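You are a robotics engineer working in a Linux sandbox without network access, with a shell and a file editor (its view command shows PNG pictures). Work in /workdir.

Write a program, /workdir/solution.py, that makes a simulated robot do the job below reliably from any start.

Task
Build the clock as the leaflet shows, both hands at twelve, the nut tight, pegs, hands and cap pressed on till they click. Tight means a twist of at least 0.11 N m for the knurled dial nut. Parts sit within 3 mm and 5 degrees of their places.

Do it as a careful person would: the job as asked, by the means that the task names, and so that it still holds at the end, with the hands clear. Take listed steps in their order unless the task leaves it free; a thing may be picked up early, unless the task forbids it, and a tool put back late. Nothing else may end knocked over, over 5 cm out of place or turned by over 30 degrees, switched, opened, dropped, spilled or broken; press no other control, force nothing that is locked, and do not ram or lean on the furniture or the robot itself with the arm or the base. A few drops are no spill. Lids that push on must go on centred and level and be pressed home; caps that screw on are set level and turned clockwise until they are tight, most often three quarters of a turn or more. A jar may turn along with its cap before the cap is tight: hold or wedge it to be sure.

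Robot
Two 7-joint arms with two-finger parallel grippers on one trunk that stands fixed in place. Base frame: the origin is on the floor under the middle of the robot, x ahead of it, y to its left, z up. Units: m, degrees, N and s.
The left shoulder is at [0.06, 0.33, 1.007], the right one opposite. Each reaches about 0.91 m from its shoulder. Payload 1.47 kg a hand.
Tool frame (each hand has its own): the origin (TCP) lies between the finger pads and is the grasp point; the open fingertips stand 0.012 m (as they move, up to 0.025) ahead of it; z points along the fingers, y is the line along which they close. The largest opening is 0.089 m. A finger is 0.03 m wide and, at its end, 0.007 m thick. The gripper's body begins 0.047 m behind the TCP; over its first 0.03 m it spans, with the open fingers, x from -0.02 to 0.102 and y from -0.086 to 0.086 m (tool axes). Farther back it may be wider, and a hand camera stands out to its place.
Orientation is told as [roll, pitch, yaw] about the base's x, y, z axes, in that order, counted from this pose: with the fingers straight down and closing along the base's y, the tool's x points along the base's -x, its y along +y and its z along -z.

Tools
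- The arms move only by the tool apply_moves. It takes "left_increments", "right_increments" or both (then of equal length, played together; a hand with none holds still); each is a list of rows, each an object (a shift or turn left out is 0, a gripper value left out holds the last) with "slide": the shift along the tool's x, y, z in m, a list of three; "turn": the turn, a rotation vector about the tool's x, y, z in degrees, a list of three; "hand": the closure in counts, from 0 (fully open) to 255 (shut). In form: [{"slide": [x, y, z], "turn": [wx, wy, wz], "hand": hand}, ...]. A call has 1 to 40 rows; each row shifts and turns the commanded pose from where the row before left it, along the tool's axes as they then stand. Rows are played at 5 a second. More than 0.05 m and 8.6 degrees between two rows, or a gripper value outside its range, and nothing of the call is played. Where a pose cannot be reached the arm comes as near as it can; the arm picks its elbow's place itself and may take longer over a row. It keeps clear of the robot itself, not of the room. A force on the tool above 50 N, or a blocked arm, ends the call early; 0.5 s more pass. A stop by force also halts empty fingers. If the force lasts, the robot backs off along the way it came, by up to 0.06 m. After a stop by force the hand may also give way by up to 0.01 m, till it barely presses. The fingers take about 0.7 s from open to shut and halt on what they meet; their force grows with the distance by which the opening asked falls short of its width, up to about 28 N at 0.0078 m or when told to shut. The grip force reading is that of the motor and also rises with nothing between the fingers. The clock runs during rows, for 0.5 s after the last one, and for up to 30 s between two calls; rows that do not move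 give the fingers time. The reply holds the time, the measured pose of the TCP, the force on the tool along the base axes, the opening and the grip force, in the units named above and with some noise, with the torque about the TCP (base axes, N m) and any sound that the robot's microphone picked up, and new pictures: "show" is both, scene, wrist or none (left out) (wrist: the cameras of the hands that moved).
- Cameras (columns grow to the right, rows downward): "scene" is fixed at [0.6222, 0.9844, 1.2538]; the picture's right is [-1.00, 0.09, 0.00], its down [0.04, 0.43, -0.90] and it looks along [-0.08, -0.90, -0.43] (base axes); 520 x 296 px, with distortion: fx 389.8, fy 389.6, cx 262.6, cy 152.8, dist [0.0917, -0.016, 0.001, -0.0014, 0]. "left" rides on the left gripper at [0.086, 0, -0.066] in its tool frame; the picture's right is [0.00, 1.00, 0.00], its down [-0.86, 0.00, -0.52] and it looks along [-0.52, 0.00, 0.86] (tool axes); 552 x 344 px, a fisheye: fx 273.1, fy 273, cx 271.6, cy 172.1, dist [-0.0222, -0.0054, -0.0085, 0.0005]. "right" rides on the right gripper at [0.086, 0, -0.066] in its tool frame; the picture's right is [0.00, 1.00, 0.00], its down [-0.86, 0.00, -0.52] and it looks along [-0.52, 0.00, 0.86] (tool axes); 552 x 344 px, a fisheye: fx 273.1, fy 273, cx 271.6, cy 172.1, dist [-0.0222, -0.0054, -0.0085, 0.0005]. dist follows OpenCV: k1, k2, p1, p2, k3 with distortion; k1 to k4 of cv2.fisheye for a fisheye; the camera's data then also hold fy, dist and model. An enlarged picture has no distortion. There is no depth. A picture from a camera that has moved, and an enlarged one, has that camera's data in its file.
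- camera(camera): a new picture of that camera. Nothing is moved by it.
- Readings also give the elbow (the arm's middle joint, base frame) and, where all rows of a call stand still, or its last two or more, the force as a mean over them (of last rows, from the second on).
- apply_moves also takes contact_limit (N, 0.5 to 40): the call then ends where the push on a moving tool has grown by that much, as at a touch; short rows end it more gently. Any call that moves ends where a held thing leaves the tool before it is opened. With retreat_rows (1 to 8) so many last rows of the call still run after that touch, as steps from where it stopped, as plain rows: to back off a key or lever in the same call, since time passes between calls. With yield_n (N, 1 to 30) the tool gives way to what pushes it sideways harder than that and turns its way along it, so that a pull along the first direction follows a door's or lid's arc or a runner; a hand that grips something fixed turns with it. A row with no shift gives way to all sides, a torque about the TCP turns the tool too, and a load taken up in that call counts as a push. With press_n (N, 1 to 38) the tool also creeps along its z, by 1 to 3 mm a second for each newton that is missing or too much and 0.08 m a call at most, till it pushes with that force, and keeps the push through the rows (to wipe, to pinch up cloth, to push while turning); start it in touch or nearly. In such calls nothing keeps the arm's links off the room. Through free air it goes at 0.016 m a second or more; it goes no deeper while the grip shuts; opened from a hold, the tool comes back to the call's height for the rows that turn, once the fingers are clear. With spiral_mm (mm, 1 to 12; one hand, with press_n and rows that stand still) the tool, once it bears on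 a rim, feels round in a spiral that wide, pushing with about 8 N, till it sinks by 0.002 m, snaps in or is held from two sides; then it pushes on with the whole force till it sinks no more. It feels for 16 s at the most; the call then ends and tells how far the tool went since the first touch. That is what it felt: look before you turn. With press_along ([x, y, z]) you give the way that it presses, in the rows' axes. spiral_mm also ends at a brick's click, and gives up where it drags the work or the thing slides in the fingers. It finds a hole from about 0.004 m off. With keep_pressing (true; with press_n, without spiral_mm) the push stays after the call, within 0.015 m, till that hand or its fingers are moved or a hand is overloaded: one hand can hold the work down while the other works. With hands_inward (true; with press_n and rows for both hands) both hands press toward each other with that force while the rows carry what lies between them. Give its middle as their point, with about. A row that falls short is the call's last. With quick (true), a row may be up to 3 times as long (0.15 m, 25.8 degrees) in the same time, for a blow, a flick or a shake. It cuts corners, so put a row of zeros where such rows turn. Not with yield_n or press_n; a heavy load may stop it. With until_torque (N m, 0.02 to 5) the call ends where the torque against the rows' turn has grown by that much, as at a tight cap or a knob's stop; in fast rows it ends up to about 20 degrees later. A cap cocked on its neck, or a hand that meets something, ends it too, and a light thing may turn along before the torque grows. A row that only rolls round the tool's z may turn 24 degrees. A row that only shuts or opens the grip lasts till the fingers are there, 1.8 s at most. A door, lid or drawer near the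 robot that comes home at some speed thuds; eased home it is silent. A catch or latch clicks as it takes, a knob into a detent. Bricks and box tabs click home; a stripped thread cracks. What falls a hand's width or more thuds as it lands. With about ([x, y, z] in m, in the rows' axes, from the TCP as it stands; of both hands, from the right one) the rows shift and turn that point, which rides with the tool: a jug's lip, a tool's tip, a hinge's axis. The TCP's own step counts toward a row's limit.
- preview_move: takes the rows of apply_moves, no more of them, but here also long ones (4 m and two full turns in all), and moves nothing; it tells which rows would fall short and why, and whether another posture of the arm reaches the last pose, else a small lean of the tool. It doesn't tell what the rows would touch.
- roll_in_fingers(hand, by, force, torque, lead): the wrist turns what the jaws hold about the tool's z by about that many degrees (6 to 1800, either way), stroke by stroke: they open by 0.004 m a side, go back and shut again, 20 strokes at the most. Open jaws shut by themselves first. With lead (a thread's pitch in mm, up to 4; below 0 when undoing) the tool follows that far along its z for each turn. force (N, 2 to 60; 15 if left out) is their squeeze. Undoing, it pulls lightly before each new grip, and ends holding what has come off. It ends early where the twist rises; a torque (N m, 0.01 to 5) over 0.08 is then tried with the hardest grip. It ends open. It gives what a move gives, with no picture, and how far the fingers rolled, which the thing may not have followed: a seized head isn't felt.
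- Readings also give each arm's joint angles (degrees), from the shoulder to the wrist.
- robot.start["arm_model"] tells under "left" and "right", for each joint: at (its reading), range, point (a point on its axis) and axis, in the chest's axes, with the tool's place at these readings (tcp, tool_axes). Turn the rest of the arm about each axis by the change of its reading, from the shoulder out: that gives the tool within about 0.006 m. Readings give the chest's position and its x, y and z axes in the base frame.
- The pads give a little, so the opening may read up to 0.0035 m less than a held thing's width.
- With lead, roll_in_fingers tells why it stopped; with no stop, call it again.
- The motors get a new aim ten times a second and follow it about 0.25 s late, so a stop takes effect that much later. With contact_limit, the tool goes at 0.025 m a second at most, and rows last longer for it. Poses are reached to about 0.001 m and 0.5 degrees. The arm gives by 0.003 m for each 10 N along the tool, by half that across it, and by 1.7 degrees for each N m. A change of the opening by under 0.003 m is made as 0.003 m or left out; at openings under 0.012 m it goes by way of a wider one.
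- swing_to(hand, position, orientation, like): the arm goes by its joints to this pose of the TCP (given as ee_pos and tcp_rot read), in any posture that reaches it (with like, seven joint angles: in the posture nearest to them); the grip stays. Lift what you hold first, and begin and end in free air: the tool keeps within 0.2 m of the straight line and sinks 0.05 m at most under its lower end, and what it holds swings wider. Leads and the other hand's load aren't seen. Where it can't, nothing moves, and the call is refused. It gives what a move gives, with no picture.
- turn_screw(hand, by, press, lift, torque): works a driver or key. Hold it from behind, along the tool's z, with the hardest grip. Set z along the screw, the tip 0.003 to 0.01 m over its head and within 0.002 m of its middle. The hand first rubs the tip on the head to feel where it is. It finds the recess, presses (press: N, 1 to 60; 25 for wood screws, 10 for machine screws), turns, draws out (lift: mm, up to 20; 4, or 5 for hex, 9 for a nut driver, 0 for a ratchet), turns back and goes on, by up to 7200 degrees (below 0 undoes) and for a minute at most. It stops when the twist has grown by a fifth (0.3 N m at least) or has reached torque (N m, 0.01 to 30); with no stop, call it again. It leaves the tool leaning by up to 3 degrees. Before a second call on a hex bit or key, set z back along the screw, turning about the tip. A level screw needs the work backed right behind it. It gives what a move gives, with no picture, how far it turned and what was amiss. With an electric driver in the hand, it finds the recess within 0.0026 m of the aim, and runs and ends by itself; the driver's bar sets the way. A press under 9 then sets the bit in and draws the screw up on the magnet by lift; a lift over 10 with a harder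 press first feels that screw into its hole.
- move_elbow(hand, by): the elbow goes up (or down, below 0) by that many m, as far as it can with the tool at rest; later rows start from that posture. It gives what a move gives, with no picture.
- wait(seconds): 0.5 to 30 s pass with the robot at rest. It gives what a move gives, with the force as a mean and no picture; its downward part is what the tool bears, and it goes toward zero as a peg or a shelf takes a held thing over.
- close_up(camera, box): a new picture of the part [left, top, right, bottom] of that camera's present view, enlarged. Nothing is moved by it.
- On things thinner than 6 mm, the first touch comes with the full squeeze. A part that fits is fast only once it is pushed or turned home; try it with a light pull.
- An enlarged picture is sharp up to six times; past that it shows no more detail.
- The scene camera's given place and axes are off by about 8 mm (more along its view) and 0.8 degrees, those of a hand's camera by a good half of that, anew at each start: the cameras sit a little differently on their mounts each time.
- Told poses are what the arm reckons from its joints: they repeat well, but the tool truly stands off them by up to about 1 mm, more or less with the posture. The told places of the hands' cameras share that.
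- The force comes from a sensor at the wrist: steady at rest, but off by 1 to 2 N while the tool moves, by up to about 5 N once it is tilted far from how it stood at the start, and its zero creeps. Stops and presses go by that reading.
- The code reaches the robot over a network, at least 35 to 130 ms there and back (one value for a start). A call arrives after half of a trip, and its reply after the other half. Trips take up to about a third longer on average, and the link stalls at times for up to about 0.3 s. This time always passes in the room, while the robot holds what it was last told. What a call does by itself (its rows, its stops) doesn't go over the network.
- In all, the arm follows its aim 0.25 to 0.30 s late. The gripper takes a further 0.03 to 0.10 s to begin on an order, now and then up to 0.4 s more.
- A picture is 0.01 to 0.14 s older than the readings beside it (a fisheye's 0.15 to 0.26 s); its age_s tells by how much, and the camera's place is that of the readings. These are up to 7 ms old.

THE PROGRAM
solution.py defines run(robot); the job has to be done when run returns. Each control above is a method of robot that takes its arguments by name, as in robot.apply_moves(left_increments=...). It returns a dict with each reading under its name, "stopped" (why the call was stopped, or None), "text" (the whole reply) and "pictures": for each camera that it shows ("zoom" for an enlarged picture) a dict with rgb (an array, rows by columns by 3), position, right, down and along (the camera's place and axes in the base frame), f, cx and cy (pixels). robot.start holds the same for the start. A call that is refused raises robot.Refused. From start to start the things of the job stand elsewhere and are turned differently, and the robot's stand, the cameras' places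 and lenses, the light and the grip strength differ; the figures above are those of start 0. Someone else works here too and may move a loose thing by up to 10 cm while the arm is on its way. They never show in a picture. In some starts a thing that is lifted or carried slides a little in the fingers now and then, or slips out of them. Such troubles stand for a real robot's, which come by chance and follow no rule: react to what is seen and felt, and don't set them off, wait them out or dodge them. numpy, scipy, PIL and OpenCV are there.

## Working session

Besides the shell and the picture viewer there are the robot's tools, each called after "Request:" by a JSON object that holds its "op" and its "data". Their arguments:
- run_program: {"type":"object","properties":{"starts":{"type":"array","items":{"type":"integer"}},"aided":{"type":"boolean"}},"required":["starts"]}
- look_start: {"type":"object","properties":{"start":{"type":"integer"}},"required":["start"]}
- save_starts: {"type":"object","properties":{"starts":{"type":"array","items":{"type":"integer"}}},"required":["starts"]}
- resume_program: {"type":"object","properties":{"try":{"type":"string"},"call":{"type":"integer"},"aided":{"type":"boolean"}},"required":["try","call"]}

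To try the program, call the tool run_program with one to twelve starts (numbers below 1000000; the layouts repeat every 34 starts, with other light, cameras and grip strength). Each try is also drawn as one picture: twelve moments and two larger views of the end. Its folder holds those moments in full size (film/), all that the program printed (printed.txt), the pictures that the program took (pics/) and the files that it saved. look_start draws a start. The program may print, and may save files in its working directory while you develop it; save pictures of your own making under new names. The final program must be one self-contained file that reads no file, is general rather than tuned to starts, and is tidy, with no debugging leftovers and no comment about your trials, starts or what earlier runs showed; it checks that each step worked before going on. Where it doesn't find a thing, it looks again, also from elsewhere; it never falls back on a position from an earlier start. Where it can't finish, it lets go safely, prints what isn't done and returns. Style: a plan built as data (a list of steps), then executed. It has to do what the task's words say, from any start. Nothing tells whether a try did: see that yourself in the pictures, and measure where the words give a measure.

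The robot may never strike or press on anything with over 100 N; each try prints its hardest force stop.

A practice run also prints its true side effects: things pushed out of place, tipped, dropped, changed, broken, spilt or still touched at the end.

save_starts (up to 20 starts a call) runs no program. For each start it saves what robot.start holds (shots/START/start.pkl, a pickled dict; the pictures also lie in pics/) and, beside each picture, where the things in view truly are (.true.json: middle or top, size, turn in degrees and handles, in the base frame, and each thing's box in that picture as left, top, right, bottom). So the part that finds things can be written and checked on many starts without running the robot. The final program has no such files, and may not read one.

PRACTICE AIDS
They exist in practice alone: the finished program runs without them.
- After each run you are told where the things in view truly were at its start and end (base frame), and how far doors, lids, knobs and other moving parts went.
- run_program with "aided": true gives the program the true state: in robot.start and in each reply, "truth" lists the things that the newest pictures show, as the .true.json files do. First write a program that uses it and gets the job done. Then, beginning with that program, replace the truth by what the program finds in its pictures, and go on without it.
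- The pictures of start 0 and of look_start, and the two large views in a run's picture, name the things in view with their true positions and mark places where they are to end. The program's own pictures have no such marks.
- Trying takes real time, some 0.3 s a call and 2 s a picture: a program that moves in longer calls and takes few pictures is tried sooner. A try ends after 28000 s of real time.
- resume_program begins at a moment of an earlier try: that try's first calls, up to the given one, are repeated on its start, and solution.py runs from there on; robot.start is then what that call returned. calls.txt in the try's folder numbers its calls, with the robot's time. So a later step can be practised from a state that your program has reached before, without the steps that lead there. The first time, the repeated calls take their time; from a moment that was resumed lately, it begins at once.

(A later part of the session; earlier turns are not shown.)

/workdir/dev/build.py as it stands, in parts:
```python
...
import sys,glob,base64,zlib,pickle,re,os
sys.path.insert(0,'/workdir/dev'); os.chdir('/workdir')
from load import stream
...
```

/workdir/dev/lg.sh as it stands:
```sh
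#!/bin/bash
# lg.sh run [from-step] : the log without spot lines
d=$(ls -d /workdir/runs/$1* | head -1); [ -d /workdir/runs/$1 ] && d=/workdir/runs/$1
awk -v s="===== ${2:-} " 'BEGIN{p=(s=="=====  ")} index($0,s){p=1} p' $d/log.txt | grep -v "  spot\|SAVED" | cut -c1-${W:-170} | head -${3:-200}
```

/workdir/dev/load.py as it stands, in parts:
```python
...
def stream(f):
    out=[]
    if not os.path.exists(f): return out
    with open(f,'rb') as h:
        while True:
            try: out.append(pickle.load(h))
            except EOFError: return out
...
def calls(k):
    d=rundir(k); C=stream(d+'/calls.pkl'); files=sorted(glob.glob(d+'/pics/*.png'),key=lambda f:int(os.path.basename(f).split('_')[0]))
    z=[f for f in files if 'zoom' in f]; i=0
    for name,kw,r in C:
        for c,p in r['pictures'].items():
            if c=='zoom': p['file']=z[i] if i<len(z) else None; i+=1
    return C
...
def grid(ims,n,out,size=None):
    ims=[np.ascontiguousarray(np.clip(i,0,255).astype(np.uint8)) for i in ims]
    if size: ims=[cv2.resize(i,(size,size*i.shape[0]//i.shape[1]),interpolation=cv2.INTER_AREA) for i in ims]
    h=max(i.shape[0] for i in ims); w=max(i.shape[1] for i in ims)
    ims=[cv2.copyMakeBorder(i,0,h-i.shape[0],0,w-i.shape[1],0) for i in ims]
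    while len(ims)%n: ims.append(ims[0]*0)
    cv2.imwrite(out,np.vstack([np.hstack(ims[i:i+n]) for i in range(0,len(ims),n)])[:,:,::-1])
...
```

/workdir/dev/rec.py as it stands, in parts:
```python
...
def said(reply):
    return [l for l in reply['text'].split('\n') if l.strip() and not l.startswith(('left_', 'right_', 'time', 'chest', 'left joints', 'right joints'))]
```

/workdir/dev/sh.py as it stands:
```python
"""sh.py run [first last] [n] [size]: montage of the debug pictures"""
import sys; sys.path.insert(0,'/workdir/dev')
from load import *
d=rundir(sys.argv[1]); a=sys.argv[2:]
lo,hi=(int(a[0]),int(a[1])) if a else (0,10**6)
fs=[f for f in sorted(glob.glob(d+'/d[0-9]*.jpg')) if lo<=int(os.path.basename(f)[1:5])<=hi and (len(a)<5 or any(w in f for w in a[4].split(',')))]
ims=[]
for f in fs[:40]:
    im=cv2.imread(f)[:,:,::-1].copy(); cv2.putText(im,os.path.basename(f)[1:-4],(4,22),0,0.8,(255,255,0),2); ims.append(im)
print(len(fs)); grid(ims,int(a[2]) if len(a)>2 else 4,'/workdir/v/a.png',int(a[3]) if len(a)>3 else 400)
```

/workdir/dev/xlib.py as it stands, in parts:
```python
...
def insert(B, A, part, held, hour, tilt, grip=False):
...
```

```bash
cd /workdir; W=150 dev/lg.sh 041_start0 17 | grep -v " clock "; python dev/sh.py 041_start0 180 9999 6 265 shaft,hand,sits,close
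```

```text
[218 299s] ===== 17 put the brass washer on the shaft
[234 317s] inspect brass washer ([536.5, 437.6, 757.6], [-0.8, 0.2, -1.8]) tilt 1 0.79 34.0
[237 321s] close [0.1, 0.1, 0.0] 1.0 w 20.0 cost 0.00 ([-12.4, 0.0, 23.2], [165.5, 20.7, 52.6])
[240 326s] picked [0.7, 0.0, 0.5] w 19.9 [-0.3 -0.1  0.2] 27.6
[242 329s] REFUSED swing_to it found no way there; nothing moved
[246 333s] shaft [0.4, 0.1, 0.0] 1.0
[247 333s] in hand [0.1, 0.0, -0.1] [-0.   0.8 -0. ] 1.0
[253 344s] feel [0.0, 0.0, 0.0] [-0.3, 0.4, -0.8] through 2.5
[260 351s] sits ([-0.8, 0.2, 4.3], [-0.0, -0.0, 0.1]) 1.0 11.2
[260 351s] ===== 18 screw the nut tight
[276 369s] inspect nut ([625.2, -178.7, 752.9], [-0.0, 0.4, 6.8]) tilt 0 0.31 6.1
[287 383s] inspect nut ([677.2, -176.0, 753.1], [0.0, -0.0, -5.3]) tilt 0 0.3 5.6
[298 396s] inspect nut ([674.5, -128.7, 753.1], [0.0, 0.0, 7.5]) tilt 0 0.31 5.5
[312 412s] inspect nut ([677.5, -175.9, 752.8], [-0.2, 0.4, 6.9]) tilt 0 0.3 6.8
[323 425s] inspect nut ([674.6, -128.5, 753.0], [-0.0, 0.1, -5.6]) tilt 0 0.3 5.4
[334 436s] inspect nut ([682.0, -270.6, 752.7], [0.2, 0.4, 5.5]) tilt 0 0.3 5.3
[348 454s] inspect nut ([681.6, -270.8, 752.6], [-0.1, -0.4, -6.7]) tilt 0 0.3 5.9
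[359 466s] inspect nut ([578.2, -275.9, 752.2], [0.2, 0.3, -8.8]) tilt 0 0.19 6.9
[370 477s] inspect nut ([575.4, -228.5, 752.8], [0.0, 0.1, -9.6]) tilt 0 0.3 5.8
[384 493s] inspect nut ([773.4, -379.1, 743.6], [1.2, 0.7, 1.7]) tilt 1 0.77 28.4
[387 498s] close [-0.1, 0.0, 0.0] 0.8 w 19.4 cost 0.60 ([-14.5, 0.0, 26.8], [-132.1, 85.2, -39.8])
[390 503s] picked [-1.0, -0.2, -0.2] w 19.9 [0.9 0.6 1.1] 27.6
[396 511s] shaft [-1.2, 0.6, 0.0] 0.46
[397 511s] in hand [0.0, 0.1, 0.2] [ 0.2  0.2 -0.4] 0.78
[403 522s] feel [0.0, 0.0, 0.0] [0.3, -0.4, 2.4] through 4.2
[410 529s] sits ([-0.6, -0.1, 3.1], [0.0, -0.0, 0.3]) 1.0 17.7
[423 553s] stroke 6 False False [-0.06 -0.05  0.02] [0.2, -1.3, -0.5]
[431 569s] stroke 6 False False [-0.03  0.09  0.02] [0.3, -1.2, 0.0]
[439 585s] stroke 6 False False [ 0.02 -0.04  0.02] [0.6, -1.4, 0.5]
[445 600s] stroke 6 False False [0.07 0.1  0.02] [0.4, -0.9, -0.9]
[453 616s] stroke 6 False False [0.07 0.02 0.03] [0.0, -1.6, 0.0]
[461 632s] stroke 6 False False [ 0.04 -0.05  0.02] [0.4, -1.0, -0.3]
[468 647s] stroke 6 False False [0.1  0.09 0.03] [0.7, -1.3, -0.5]
[476 662s] stroke 6 False False [0.04 0.09 0.03] [0.6, -1.0, -0.5]
[483 677s] stroke 6 False False [ 0.05 -0.04  0.02] [0.8, -1.6, -0.8]
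[491 694s] stroke 6 False False [ 0.05 -0.07  0.02] [1.0, -1.3, 0.2]
[499 710s] stroke 6 False False [0.1  0.01 0.03] [1.0, -1.0, -0.5]
[507 726s] stroke 6 False False [ 0.09 -0.08  0.04] [0.6, -0.7, -0.3]
[515 742s] stroke 6 False False [0.02 0.04 0.03] [0.7, -1.1, -1.3]
[523 758s] stroke 6 False False [ 0.03 -0.09  0.03] [0.7, -0.6, -0.9]
[530 773s] stroke 6 False False [ 0.08 -0.04  0.04] [0.8, -1.0, -0.8]
[536 787s] stroke 6 False False [ 0.09 -0.13  0.03] [0.6, -0.9, -1.4]
[544 803s] stroke 6 False False [0.09 0.   0.02] [0.6, -1.1, -0.4]
[552 818s] stroke 6 False False [0.1  0.   0.03] [0.7, -0.7, -0.3]
[560 834s] stroke 6 False False [ 0.1  -0.16  0.03] [0.4, -0.2, 0.2]
[567 852s] stroke 6 True False [ 0.03 -0.03 -0.05] [0.7, -0.7, -0.6]
[588 879s] twists [0.09 0.11 0.15 0.15 0.17 0.16 0.17 0.18 0.19 0.22]
[588 879s] stroke 6 False True [ 0.04 -0.07  0.21] [0.8, -0.2, -0.5]
[591 884s] ===== 19 press the hour hand on at twelve
[611 910s] inspect hour hand ([741.1, -129.8, 750.7], [1.0, 0.3, 2.8]) tilt 1 1.0 57.4
[614 914s] close [0.2, -0.2, 0.0] 1.0 w 15.9 cost 0.00 ([-14.5, 0.0, 26.8], [-172.0, -0.4, -49.7])
[619 921s] picked [-0.3, 0.1, 0.2] w 16.0 [0.9 0.4 0.7] 28.1
[624 926s] shaft [0.3, -0.2, 0.0] 0.99
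[625 926s] in hand [0.2, -0.1, 0.3] [-0.   0.8 -0.4] 0.89
[631 936s] feel [0.0, 0.0, 0.0] [0.1, -0.2, 2.0] through 5.5
[633 939s] press 0:-0 3:0.2 5:1.4 [0.1, -0.2, -1.4] True
[641 948s] sits ([0.9, -0.4, -0.7], [0.0, -0.0, 0.0]) 1.0 58.4
[641 948s] ===== 20 press the minute hand on at twelve
[658 967s] inspect minute hand ([744.0, -186.4, 751.4], [0.4, 0.6, 2.9]) tilt 1 1.0 59.4
[661 971s] close [0.6, -0.3, 0.0] 0.97 w 13.6 cost 0.00 ([-14.5, 0.0, 26.8], [-172.4, -0.2, -50.4])
[666 978s] picked [0.0, 0.0, 0.0] w 13.7 [ 1.  -0.1  0.4] 27.3
[671 984s] shaft [1.0, -0.4, 0.0] 1.0
[672 984s] in hand [0.0, -0.1, 0.1] [ 0.   1.  -0.4] 0.91
[677 992s] feel [0.0, 0.0, 0.0] [0.2, 0.3, 4.0] through 9.1
[680 996s] press 0:-0 3:0.3 6:0.5 8:1.5 [-0.4, -0.5, -1.5] True
[688 1005s] sits ([0.9, -0.3, 0.8], [-0.0, -0.0, -0.5]) 0.98 70.6
[688 1005s] ===== 21 press the cap on
[705 1025s] inspect cap ([804.9, -234.6, 749.6], [0.1, 0.7, -2.6]) tilt 1 0.84 19.3
[708 1029s] close [-0.1, -0.2, 0.0] 0.87 w 12.1 cost 0.00 ([-14.5, 0.0, 26.7], [169.7, 14.9, 49.8])
[711 1034s] picked [-0.1, -0.6, 0.5] w 12.4 [ 1.  -0.1  1. ] 27.7
[716 1041s] shaft [1.6, -0.9, 0.0] 1.0
[717 1041s] in hand [-1.0, -0.1, -0.5] [-0.1  7.7  0.8] 0.64
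[722 1047s] tip 5.9
[728 1054s] feel [0.0, 0.0, 0.0] [0.0, 0.3, 4.5] through 4.7
[737 1067s] press 0:-0 2:0.8 5:0.9 7:1 11:1.2 14:1.2 16:1.9 18:2 21:2.3 22:3.8 [0.4, 0.1, -3.8] True
[745 1076s] sits ([0.8, -0.4, 0.8], [0.0, 0.0, -0.0]) 1.0 6.9
22
```

View /workdir/v/a.png

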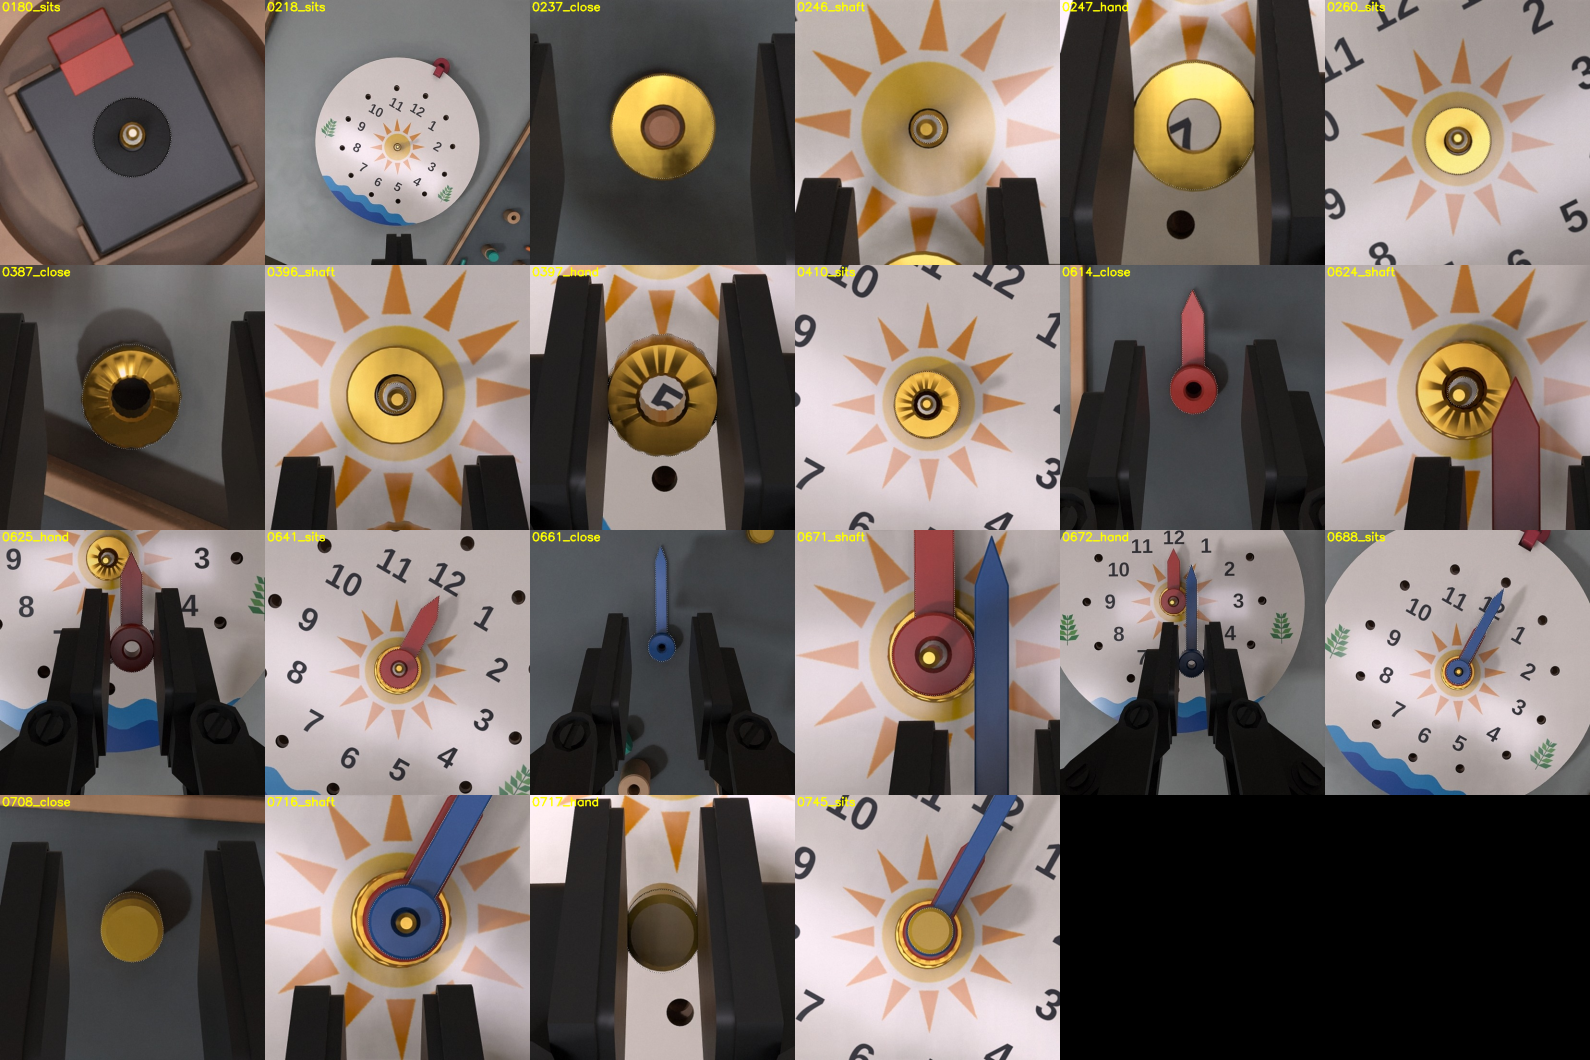

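```bash
cd /workdir && for s in 1 2 3 5; do echo "--- $s strokes $(grep -c stroke runs/041_start$s/log.txt) inspects $(grep -c 'inspect nut' runs/041_start$s/log.txt)"; W=130 dev/lg.sh 041_start$s 17 | grep "TROUBLE\|feel\|twists\|\] press\|tip\|shaft \[\|in hand" | cut -d']' -f2- | sed 's/feel \[0.0, 0.0, 0.0\]/feel/' | tr -s ' ' | tr '\n' '|' | sed 's/| shaft/\n shaft/g'; echo; done; W=130 dev/lg.sh 041_start3 1 48; W=130 dev/lg.sh 041_start4 4 14
```

```text
--- 1 strokes 17 inspects 7
 shaft [0.7, 0.3, 0.0] 0.93| in hand [-0.1, -0.1, -0.2] [ 0. 0.5 -0.2] 1.0| feel [0.0, 0.1, 0.1] through 2.5
 shaft [-0.5, -0.1, 0.0] 0.87| in hand [-0.4, -0.2, -0.1] [0.2 2.2 0.3] 0.9| feel [-1.0, 1.1, 0.0] through 4.2| twists [0.03 0.03 0.08 0.08 0.11 0.11 0.11 0.16 0.06 0.14 0.18 0.18 0.15 0.22]
 shaft [0.6, -0.3, 0.0] 0.87| in hand [0.8, 0.0, 0.5] [-0. 0.7 0.1] 0.96| feel [0.1, -0.3, 1.0] through 5.5| press 0:-0 4:0.2 7:0.1 10:0.3 13:1.3 [-0.5, 0.1, -1.3] True
 shaft [0.5, 0.4, 0.0] 0.89| in hand [0.2, 0.1, 0.2] [ 0. -0. -0.7] 0.91| feel [0.8, -0.2, 1.8] through 9.0| press 0:-0 3:0.1 7:0.2 10:0.3 11:1 [-0.6, -0.1, -1.0] True
 shaft [1.0, 0.2, 0.0] 1.0| in hand [-0.9, -0.1, -0.5] [ 0.1 5.6 -0.3] 0.68| tip 4.8| feel [-0.4, 0.2, 2.5] through 3.6| press 0:-0 3:0.2 6:0.4 9:0.8 11:1 15:1.2 16:2.6 [0.0, 0.3, -2.6] True|
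--- 2 strokes 17 inspects 10
 shaft [1.1, -0.3, 0.0] 1.0| in hand [0.6, 0.0, 0.2] [0.1 0.9 0.1] 1.0| feel [-0.2, 0.2, -0.9] through 2.7
 shaft [-0.2, -0.3, 0.0] 1.0| in hand [-0.4, 0.0, 0.0] [ 0.2 0.8 -1.2] 0.65| feel [0.0, -0.3, 1.8] through 4.6| twists [0.06 0.1 0.12 0.16 0.16 0.16 0.14 0.2 0.16 0.16 0.22 0.22]
 shaft [0.6, -0.2, 0.0] 0.75| in hand [0.2, -0.1, 0.2] [-0. 0.9 0.1] 0.93| feel [-0.3, 0.2, 2.0] through 6.0| press 0:-0 4:0.2 6:0.3 9:0.5 11:1.2 [-0.2, -0.1, -1.2] True
 shaft [0.3, -0.5, 0.0] 0.81| in hand [0.0, -0.1, 0.1] [-0. 0.8 0.2] 0.89| feel [0.2, 0.4, 3.4] through 9.9| press 0:-0 3:0.1 5:0.3 8:0.4 10:0.5 14:1.3 [0.1, -0.2, -1.3] True
 shaft [0.3, -0.6, 0.0] 1.0| in hand [-0.7, 0.1, -0.3] [-0. 4.9 0.4] 0.73| tip 6.7| feel [0.1, 0.0, 3.7] through 5.5| press 0:-0 3:0.2 6:0.6 9:0.6 11:1.1 13:1.3 14:2.8 [0.2, -0.1, -2.8] True|
--- 3 strokes 22 inspects 6
 shaft [1.0, 0.5, 0.0] 1.0| in hand [0.1, 0.1, -0.2] [ 0. 0.6 -0. ] 0.97| feel [0.1, 0.9, -0.7] through 2.5
 shaft [0.1, 0.5, 0.0] 1.0| in hand [0.1, -0.1, 0.2] [0. 2.9 1.1] 0.78| feel [0.1, -0.1, 1.3] through 4.2| twists [0.08 0.03 0.11 0.11 0.11 0.08 0.06 0. ]| twists [0.16 0.16 0.15 0.18 0.18 0.19 0.2 ]
 shaft [0.1, 0.1, 0.0] 0.83| in hand [0.0, -0.1, 0.1] [0. 0.6 0.4] 0.91| feel [0.2, 0.5, 1.0] through 5.6| press 0:-0 2:0.2 6:0.3 8:1.2 [-0.2, -0.2, -1.2] True
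 shaft [0.1, 0.8, 0.0] 1.0| in hand [0.5, -0.1, 0.3] [-0. 0.2 -1.4] 0.87| feel [0.3, 0.0, 11.3] through 9.1| feel [0.7, 0.4, 0.0] [0.1, 0.2, 12.0] through 9.1| feel [0.0, 0.8, 0.0] [0.4, -0.5, 11.7] through 9.1| feel [-0.7, 0.4, 0.0] [0.1, -0.1, 12.1] through 9.1| feel [-0.7, -0.4, 0.0] [0.4, -0.1, 11.1] through 9.1| feel [0.0, -0.8, 0.0] [0.3, -0.3, 1.5] through 9.1| press 0:-0 3:0.2 6:-0 9:1.2 [-0.5, 0.2, -1.2] True
 shaft [0.9, 0.5, 0.0] 1.0| in hand [0.2, -0.7, 0.1] [-0. 0.4 0.2] 0.21| tip 4.2| feel [0.0, 0.2, 2.1] through 3.0| press 0:-0 0:3.5 2:4.8 [-1.4, -0.4, -4.8] False| TROUBLE the part does not sit in its place
 shaft [0.5, 0.5, 0.0] 1.0| in hand [-1.1, 0.1, -0.5] [ 0.1 6.6 -0.5] 0.64| tip 5.4| feel [0.0, 0.0, 2.4] through 4.2| press 0:-0 3:0.1 6:0.3 9:0.9 11:1.1 14:1.2 16:2.8 [-0.5, -0.1, -2.8] True|
--- 5 strokes 21 inspects 10
 shaft [0.5, -0.4, 0.0] 1.0| in hand [0.3, 0.0, 0.0] [0. 1.1 0. ] 1.0| feel [0.7, -0.6, 3.5] through 2.6| feel [0.7, 0.4, 0.0] [0.1, 0.3, -0.1] through 2.6
 shaft [0.0, 0.3, 0.0] 1.0| in hand [-0.3, -0.2, 0.0] [-0. 4.3 0.2] 0.76| feel [0.6, -0.1, 3.5] through 4.4| twists [0.06 0.09 0.09 0.1 0.1 0.12 0.12 0.15 0.18 0.17 0.13 0.19 0.2 0.17]
 shaft [0.7, 1.1, 0.0] 0.73| in hand [0.1, -0.1, 0.1] [ 0. 0.6 -0. ] 0.93| feel [-0.1, 0.4, 6.4] through 5.8| feel [0.7, 0.4, 0.0] [0.3, 0.1, 7.0] through 5.8| feel [0.0, 0.8, 0.0] [0.5, -0.3, 6.5] through 5.8| feel [-0.7, 0.4, 0.0] [0.1, 0.0, 1.4] through 5.8| press 0:-0 3:0.1 6:1.3 [0.2, -0.3, -1.3] True
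 shaft [0.9, 0.4, 0.0] 1.0| in hand [0.6, -0.1, 0.4] [-0. 0.1 -1.5] 0.91| feel [0.3, 0.3, 2.4] through 9.5| press 0:-0 3:0.1 7:0.3 9:0.8 [-0.2, 0.0, -0.8] True
 shaft [0.8, 0.5, 0.0] 1.0| in hand [-0.8, 0.4, -0.4] [-0. 5.6 0.1] 0.66| tip 6.3| feel [0.2, -0.5, 3.5] through 5.1| press 0:-0 3:0.2 5:0.2 10:0.2 12:0.4 15:0.8 18:1.1 21:1.1 24:1.5 23:4 27:4.4 [-0.1, 0.0, -4.4] False| fingertips tilt 10 height 3.4| press 0:-0 4:0.2 7:0.3 9:0.5 13:0.6 16:0.7 19:1.3 22:1.6 23:2.6 [0.1, -0.4, -2.6] True|
[54 64s] ===== 1 clear the table round the case
[57 66s] ===== 2 put the movement in the case
[73 85s] inspect movement ([655.5, 160.4, 755.5], [-0.2, -0.9, -2.0]) tilt 1 0.67 47.2
[76 89s] close [0.3, -0.2, 0.0] 0.73 w 51.5 cost 0.28 ([-11.9, 0.0, 32.6], [174.8, -0.1, 42.1])
[80 96s] picked [-0.4, 0.2, 0.1] w 53.2 [0.5 0.2 0.7] 28.0
[85 104s] clock left [0.2, 0.2, 0.0] -7.87
[86 104s] in hand [0.1, 0.0, -0.1] [ 0.2 -0.6  0. ] 0.71
[90 112s] feel [0.0, 0.0, 0.0] [0.6, -0.6, 2.8] through 4.5
[96 119s] clock left [-0.1, -0.1, 0.0] -7.89
[97 119s] sits ([0.7, -0.3, 1.0], [-0.0, -0.0, -0.3]) 0.67 54.9
[97 119s] ===== 3 put the rubber washer on the shaft
[114 140s] inspect rubber washer ([653.5, 246.3, 763.5], [1.1, -1.1, -0.1]) tilt 2 0.91 20.0
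[117 144s] close [-0.2, 0.4, 0.0] 1.0 w 24.2 cost 0.00 ([-13.2, 0.0, 23.2], [-162.8, 10.6, -65.8])
[122 151s] picked [0.2, 0.5, 0.0] w 22.4 [ 0.6 -0.3  1.5] 0.1
[122 151s] TROUBLE the rubber washer is not in the fingers
[132 167s] clock right [0.0, 0.2, 0.0] -7.93
[133 167s] sits ([0.0, 0.0, 0.0], [0.0, 0.0, 0.0]) 0.0 0.6
[138 176s] shaft [0.1, -0.5, 0.0] 0.56
[144 187s] feel [0.0, 0.0, 0.0] [0.1, 0.3, 1.1] through 13.1
[154 206s] ram 0 [0.1, 0.0, -1.3]
[159 213s] clock right [0.0, -0.4, 0.0] -7.94
[160 213s] sits ([0.0, -0.6, 1.7], [0.0, -0.0, -0.2]) 1.0 25.2
[160 213s] ===== 4 put the dial on
[177 236s] dial ([801.0, 231.4, 790.6], [-0.1, -0.2, -2.1]) 39.633488043071694
[182 249s] dial grip w 4.0 [ 0.5 -0.7  3. ] [ 10.4  52.1   3.  117.5  11.7 -64.3  85.3]
[187 257s] clock right [-0.6, -0.1, 0.0] -7.96
[188 262s] dial over [ 45.4  64.2  10.7  90.4  47.4 -68.4  64. ]
[189 262s] watch ([2.9, -0.2, 0.0], [0.1, 0.8, -0.2])
[195 268s] watch ([0.1, 0.1, -0.1], [-0.1, 0.1, -0.0])
[197 272s] feel [0.0, 0.0, 0.0] [-0.2, -0.4, 0.0] through 2.0
[202 279s] feel [0.0, 0.0, 0.0] [-0.1, 0.6, 1.2] through 2.0
[212 298s] sits ([1.0, 0.7, 0.0], [-0.0, 0.0, -0.2])
[212 298s] ===== 17 put the brass washer on the shaft
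[228 318s] inspect brass washer ([656.4, 318.0, 763.7], [-0.7, 0.2, -0.6]) tilt 1 0.93 31.2
[231 321s] close [0.1, 0.0, 0.0] 1.0 w 20.0 cost 0.00 ([-12.4, 0.0, 23.2], [171.1, -1.1, 54.3])
[236 329s] picked [0.0, 0.1, -0.1] w 20.8 [0.7 0.1 1.6] 28.3
[241 336s] shaft [1.0, 0.5, 0.0] 1.0
[242 336s] in hand [0.1, 0.1, -0.2] [ 0.   0.6 -0. ] 0.97
[247 346s] feel [0.0, 0.0, 0.0] [0.1, 0.9, -0.7] through 2.5
[253 354s] clock left [1.0, 0.4, 0.0] -8.15
[254 354s] sits ([0.2, 0.6, 4.6], [-0.0, -0.0, -0.1]) 0.96 9.9
[254 354s] ===== 18 screw the nut tight
[270 376s] inspect nut ([548.3, -401.4, 758.2], [0.1, -0.1, -5.5]) tilt 0 0.34 9.0
[281 390s] inspect nut ([612.8, -263.8, 758.6], [0.1, -0.2, 8.0]) tilt 0 0.33 7.2
[292 403s] inspect nut ([664.5, -268.3, 758.6], [0.3, -0.3, 4.8]) tilt 0 0.33 8.4
[306 418s] inspect nut ([651.4, -410.7, 759.0], [0.2, -0.4, 5.5]) tilt 0 0.33 8.2
[320 435s] inspect nut ([664.8, -268.6, 758.4], [0.3, -0.4, 2.9]) tilt 0 0.33 7.9
[337 455s] inspect nut ([743.8, -460.5, 754.7], [1.1, -0.3, 0.6]) tilt 1 0.81 27.6
[150 194s] ===== 4 put the dial on
[155 202s] dial ([787.3, 246.7, 788.6], [0.1, -0.2, -179.6]) 36.252800821634665
[155 202s] REFUSED swing_to it found no way there; nothing moved
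[156 203s] REFUSED swing_to it found no way there; nothing moved
[157 205s] REFUSED swing_to it found no way there; nothing moved
[158 206s] REFUSED swing_to it found no way there; nothing moved
[158 206s] REFUSED swing_to it found no way there; nothing moved
[158 206s] REFUSED swing_to it found no way there; nothing moved
[158 206s] REFUSED swing_to it found no way there; nothing moved
[158 206s] TROUBLE the left arm finds no way
[167 219s] sits ([-0.1, 0.0, -4.5], [0.2, -0.3, -0.0])
[172 227s] dial ([787.5, 246.7, 788.8], [0.2, -0.1, -179.6]) 36.505363304730764
[172 227s] REFUSED swing_to it found no way there; nothing moved
[173 229s] REFUSED swing_to it found no way there; nothing moved
```

```bash
cd /workdir && python - <<'E'
import sys; sys.path.insert(0,'/workdir/dev')
from load import *
fs=sorted(glob.glob('runs/041_start4/d0*dial.jpg'))[:1]+sorted(glob.glob('runs/041_start3/d0*dial.jpg'))[:3]+sorted(glob.glob('runs/041_start3/d0*.jpg'))[-14:]
ims=[]
for f in fs:
    im=cv2.imread(f)[:,:,::-1].copy(); cv2.putText(im,os.path.basename(f)[1:-4],(4,22),0,0.8,(255,255,0),2); ims.append(im)
grid(ims,6,'v/a.png',265)
E
grep "spot nut" runs/041_start0/log.txt | sort -k1,1 -s | awk '$(NF-1)>0.45' | head -14; W=130 dev/lg.sh 041_start3 21 | grep -v "clock\|press"
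```

```text
[265 357s]   spot nut [680.2, -177.2, 744.2] 0.77 10.7
[265 357s]   spot nut [677.9, -128.0, 744.2] 0.8 8.5
[265 357s]   spot nut [627.0, -180.3, 744.2] 0.88 6.7
[265 357s]   spot nut [579.3, -280.0, 744.2] 0.58 9.7
[301 399s]   spot nut [673.7, -177.1, 744.2] 0.94 7.7
[301 399s]   spot nut [671.8, -128.2, 744.2] 0.98 6.7
[301 399s]   spot nut [680.5, -274.4, 744.2] 0.47 8.6
[301 399s]   spot nut [615.5, -180.6, 744.2] 0.75 2.9
[337 439s]   spot nut [685.5, -268.5, 744.2] 0.95 9.6
[337 439s]   spot nut [578.0, -273.5, 744.2] 1.0 6.5
[337 439s]   spot nut [575.3, -225.4, 744.2] 0.76 7.7
[373 481s]   spot nut [773.5, -379.3, 744.2] 1.0 27.4
[373 481s]   spot nut [680.3, -268.4, 744.2] 0.69 7.8
[699 1041s] inspect cap ([568.4, -316.3, 756.2], [0.9, 0.2, 0.3]) tilt 1 0.4 10.4
[710 1054s] inspect cap ([687.3, -278.3, 755.8], [0.1, -1.6, 2.4]) tilt 2 0.58 11.5
[713 1060s] close [0.1, -0.6, 0.0] 0.33 w 12.1 cost 1.20 ([-16.3, 0.0, 29.5], [-139.9, 76.4, -38.1])
[718 1067s] picked [-0.8, -0.1, 1.0] w 11.2 [-0.7  0.8  1.1] 27.6
[724 1076s] shaft [0.9, 0.5, 0.0] 1.0
[725 1076s] in hand [0.2, -0.7, 0.1] [-0.   0.4  0.2] 0.21
[730 1083s] tip 4.2
[737 1091s] feel [0.0, 0.0, 0.0] [0.0, 0.2, 2.1] through 3.0
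[746 1101s] sits ([-3.4, 0.7, 1.2], [-0.0, -0.0, -0.1]) 0.23 2.9
[746 1101s] TROUBLE the part does not sit in its place
[753 1108s] sits ([-2.6, -2.2, 1.2], [0.0, -0.0, -0.0]) 0.28 3.1
[789 1150s] inspect cap ([568.4, -316.4, 756.6], [0.7, 0.8, -1.0]) tilt 1 0.43 10.0
[806 1171s] inspect cap ([696.0, -430.3, 756.7], [-0.4, 0.8, 1.5]) tilt 1 0.42 9.7
[817 1184s] inspect cap ([568.3, -316.4, 756.2], [0.8, 0.1, 0.6]) tilt 1 0.4 10.1
[831 1199s] inspect cap ([777.8, -428.5, 754.9], [-0.1, -0.3, -1.3]) tilt 0 0.89 16.9
[834 1202s] close [0.3, 0.2, 0.0] 0.71 w 12.1 cost 0.00 ([-14.5, 0.0, 26.7], [-171.3, 9.8, -48.7])
[839 1210s] picked [0.2, 0.3, -0.3] w 12.4 [ 0.1  0.6 -0.6] 28.1
[844 1217s] shaft [0.5, 0.5, 0.0] 1.0
[845 1217s] in hand [-1.1, 0.1, -0.5] [ 0.1  6.6 -0.5] 0.64
[848 1222s] tip 5.4
[854 1230s] feel [0.0, 0.0, 0.0] [0.0, 0.0, 2.4] through 4.2
[868 1247s] sits ([0.5, 0.5, 1.2], [-0.0, 0.0, 0.0]) 1.0 6.8
```

View /workdir/v/a.png

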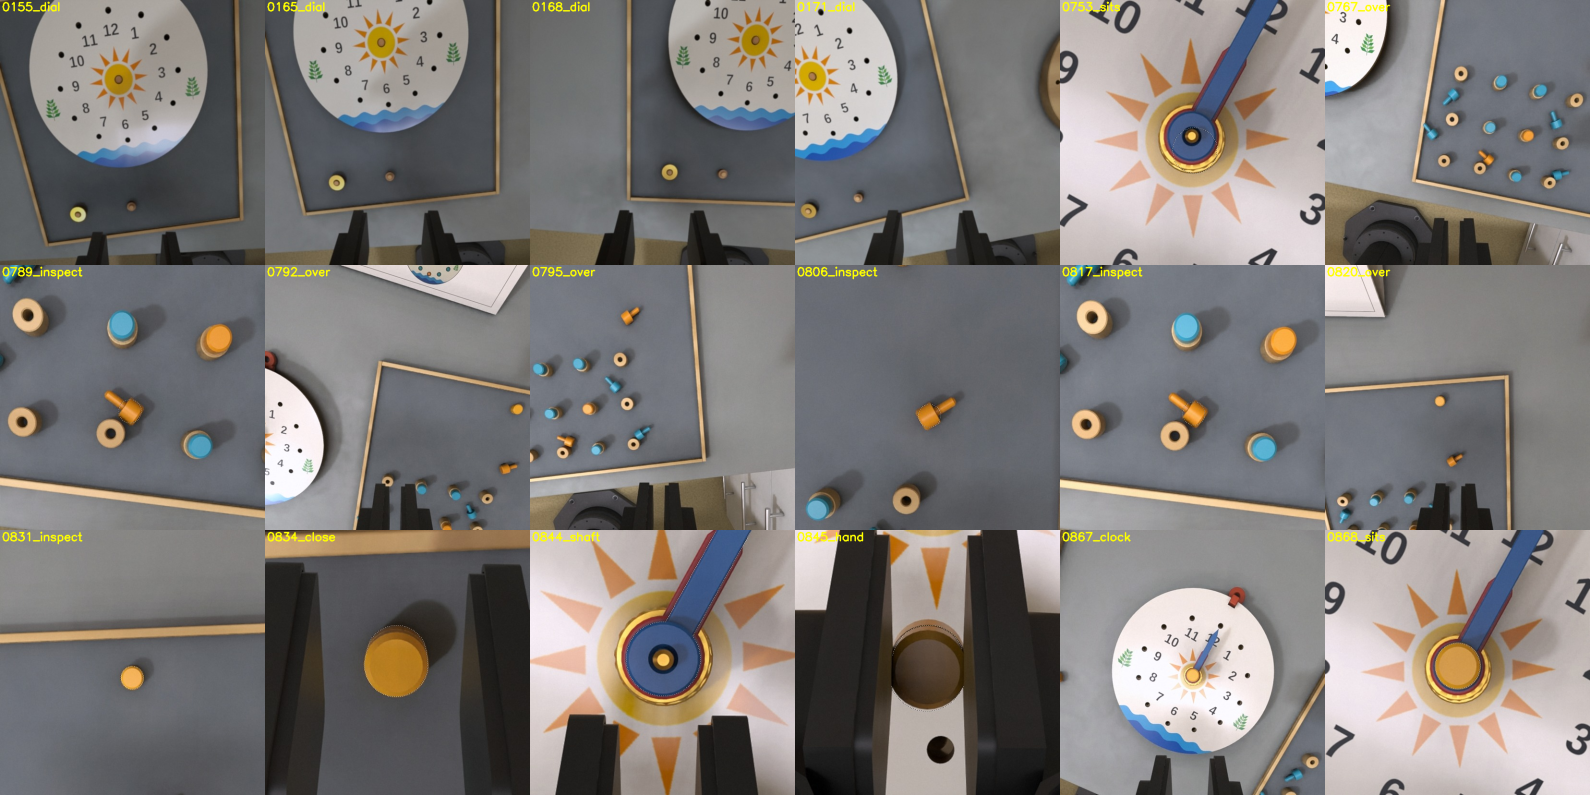

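```bash
cd /workdir && ls -l --time-style=full-iso runs/041_start*/log.txt runs/041_start*/state_1.pkl | awk '{print $7,$9}'; python - <<'E'
import sys,re,collections; sys.path.insert(0,'/workdir/dev')
from load import *
cnt=collections.Counter()
for d in glob.glob('runs/04[01]_*'):
    for n,kw,r in stream(d+'/calls.pkl'):
        for l in r.get('text','').split('\n'):
            if l.strip() and not l.startswith(('left_','right_','time','chest','left joints','right joints')): cnt[re.sub(r'-?[\d.]+','#',l)[:150]]+=1
for k,v in cnt.most_common(30): print(v,k)
E
```

```text
10:17:31.057173894 runs/041_start0/log.txt
09:46:46.504504771 runs/041_start0/state_1.pkl
10:11:17.549158140 runs/041_start1/log.txt
09:47:07.165511629 runs/041_start1/state_1.pkl
10:11:56.337159776 runs/041_start2/log.txt
09:47:17.719307267 runs/041_start2/state_1.pkl
10:23:10.113188194 runs/041_start3/log.txt
09:46:52.621096351 runs/041_start3/state_1.pkl
09:49:32.999717867 runs/041_start4/log.txt
09:47:13.975035009 runs/041_start4/state_1.pkl
10:19:51.953179836 runs/041_start5/log.txt
09:47:07.707762966 runs/041_start5/state_1.pkl
885 # times; it has an f, cx and cy of its own
51 stopped in row # (right hand): the force on the tool changed by as much as was asked; the commanded pose now lies on the row's line, as far along as t
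25 stopped in row # (left hand): the force on the tool changed by as much as was asked; the commanded pose now lies on the row's line, as far along as th
24 heard: snap
4 stopped in row # (right hand): the torque grew by the amount asked; the commanded pose is now the measured one
2 stopped in row # (left hand): the torque grew by the amount asked; the commanded pose is now the measured one
```

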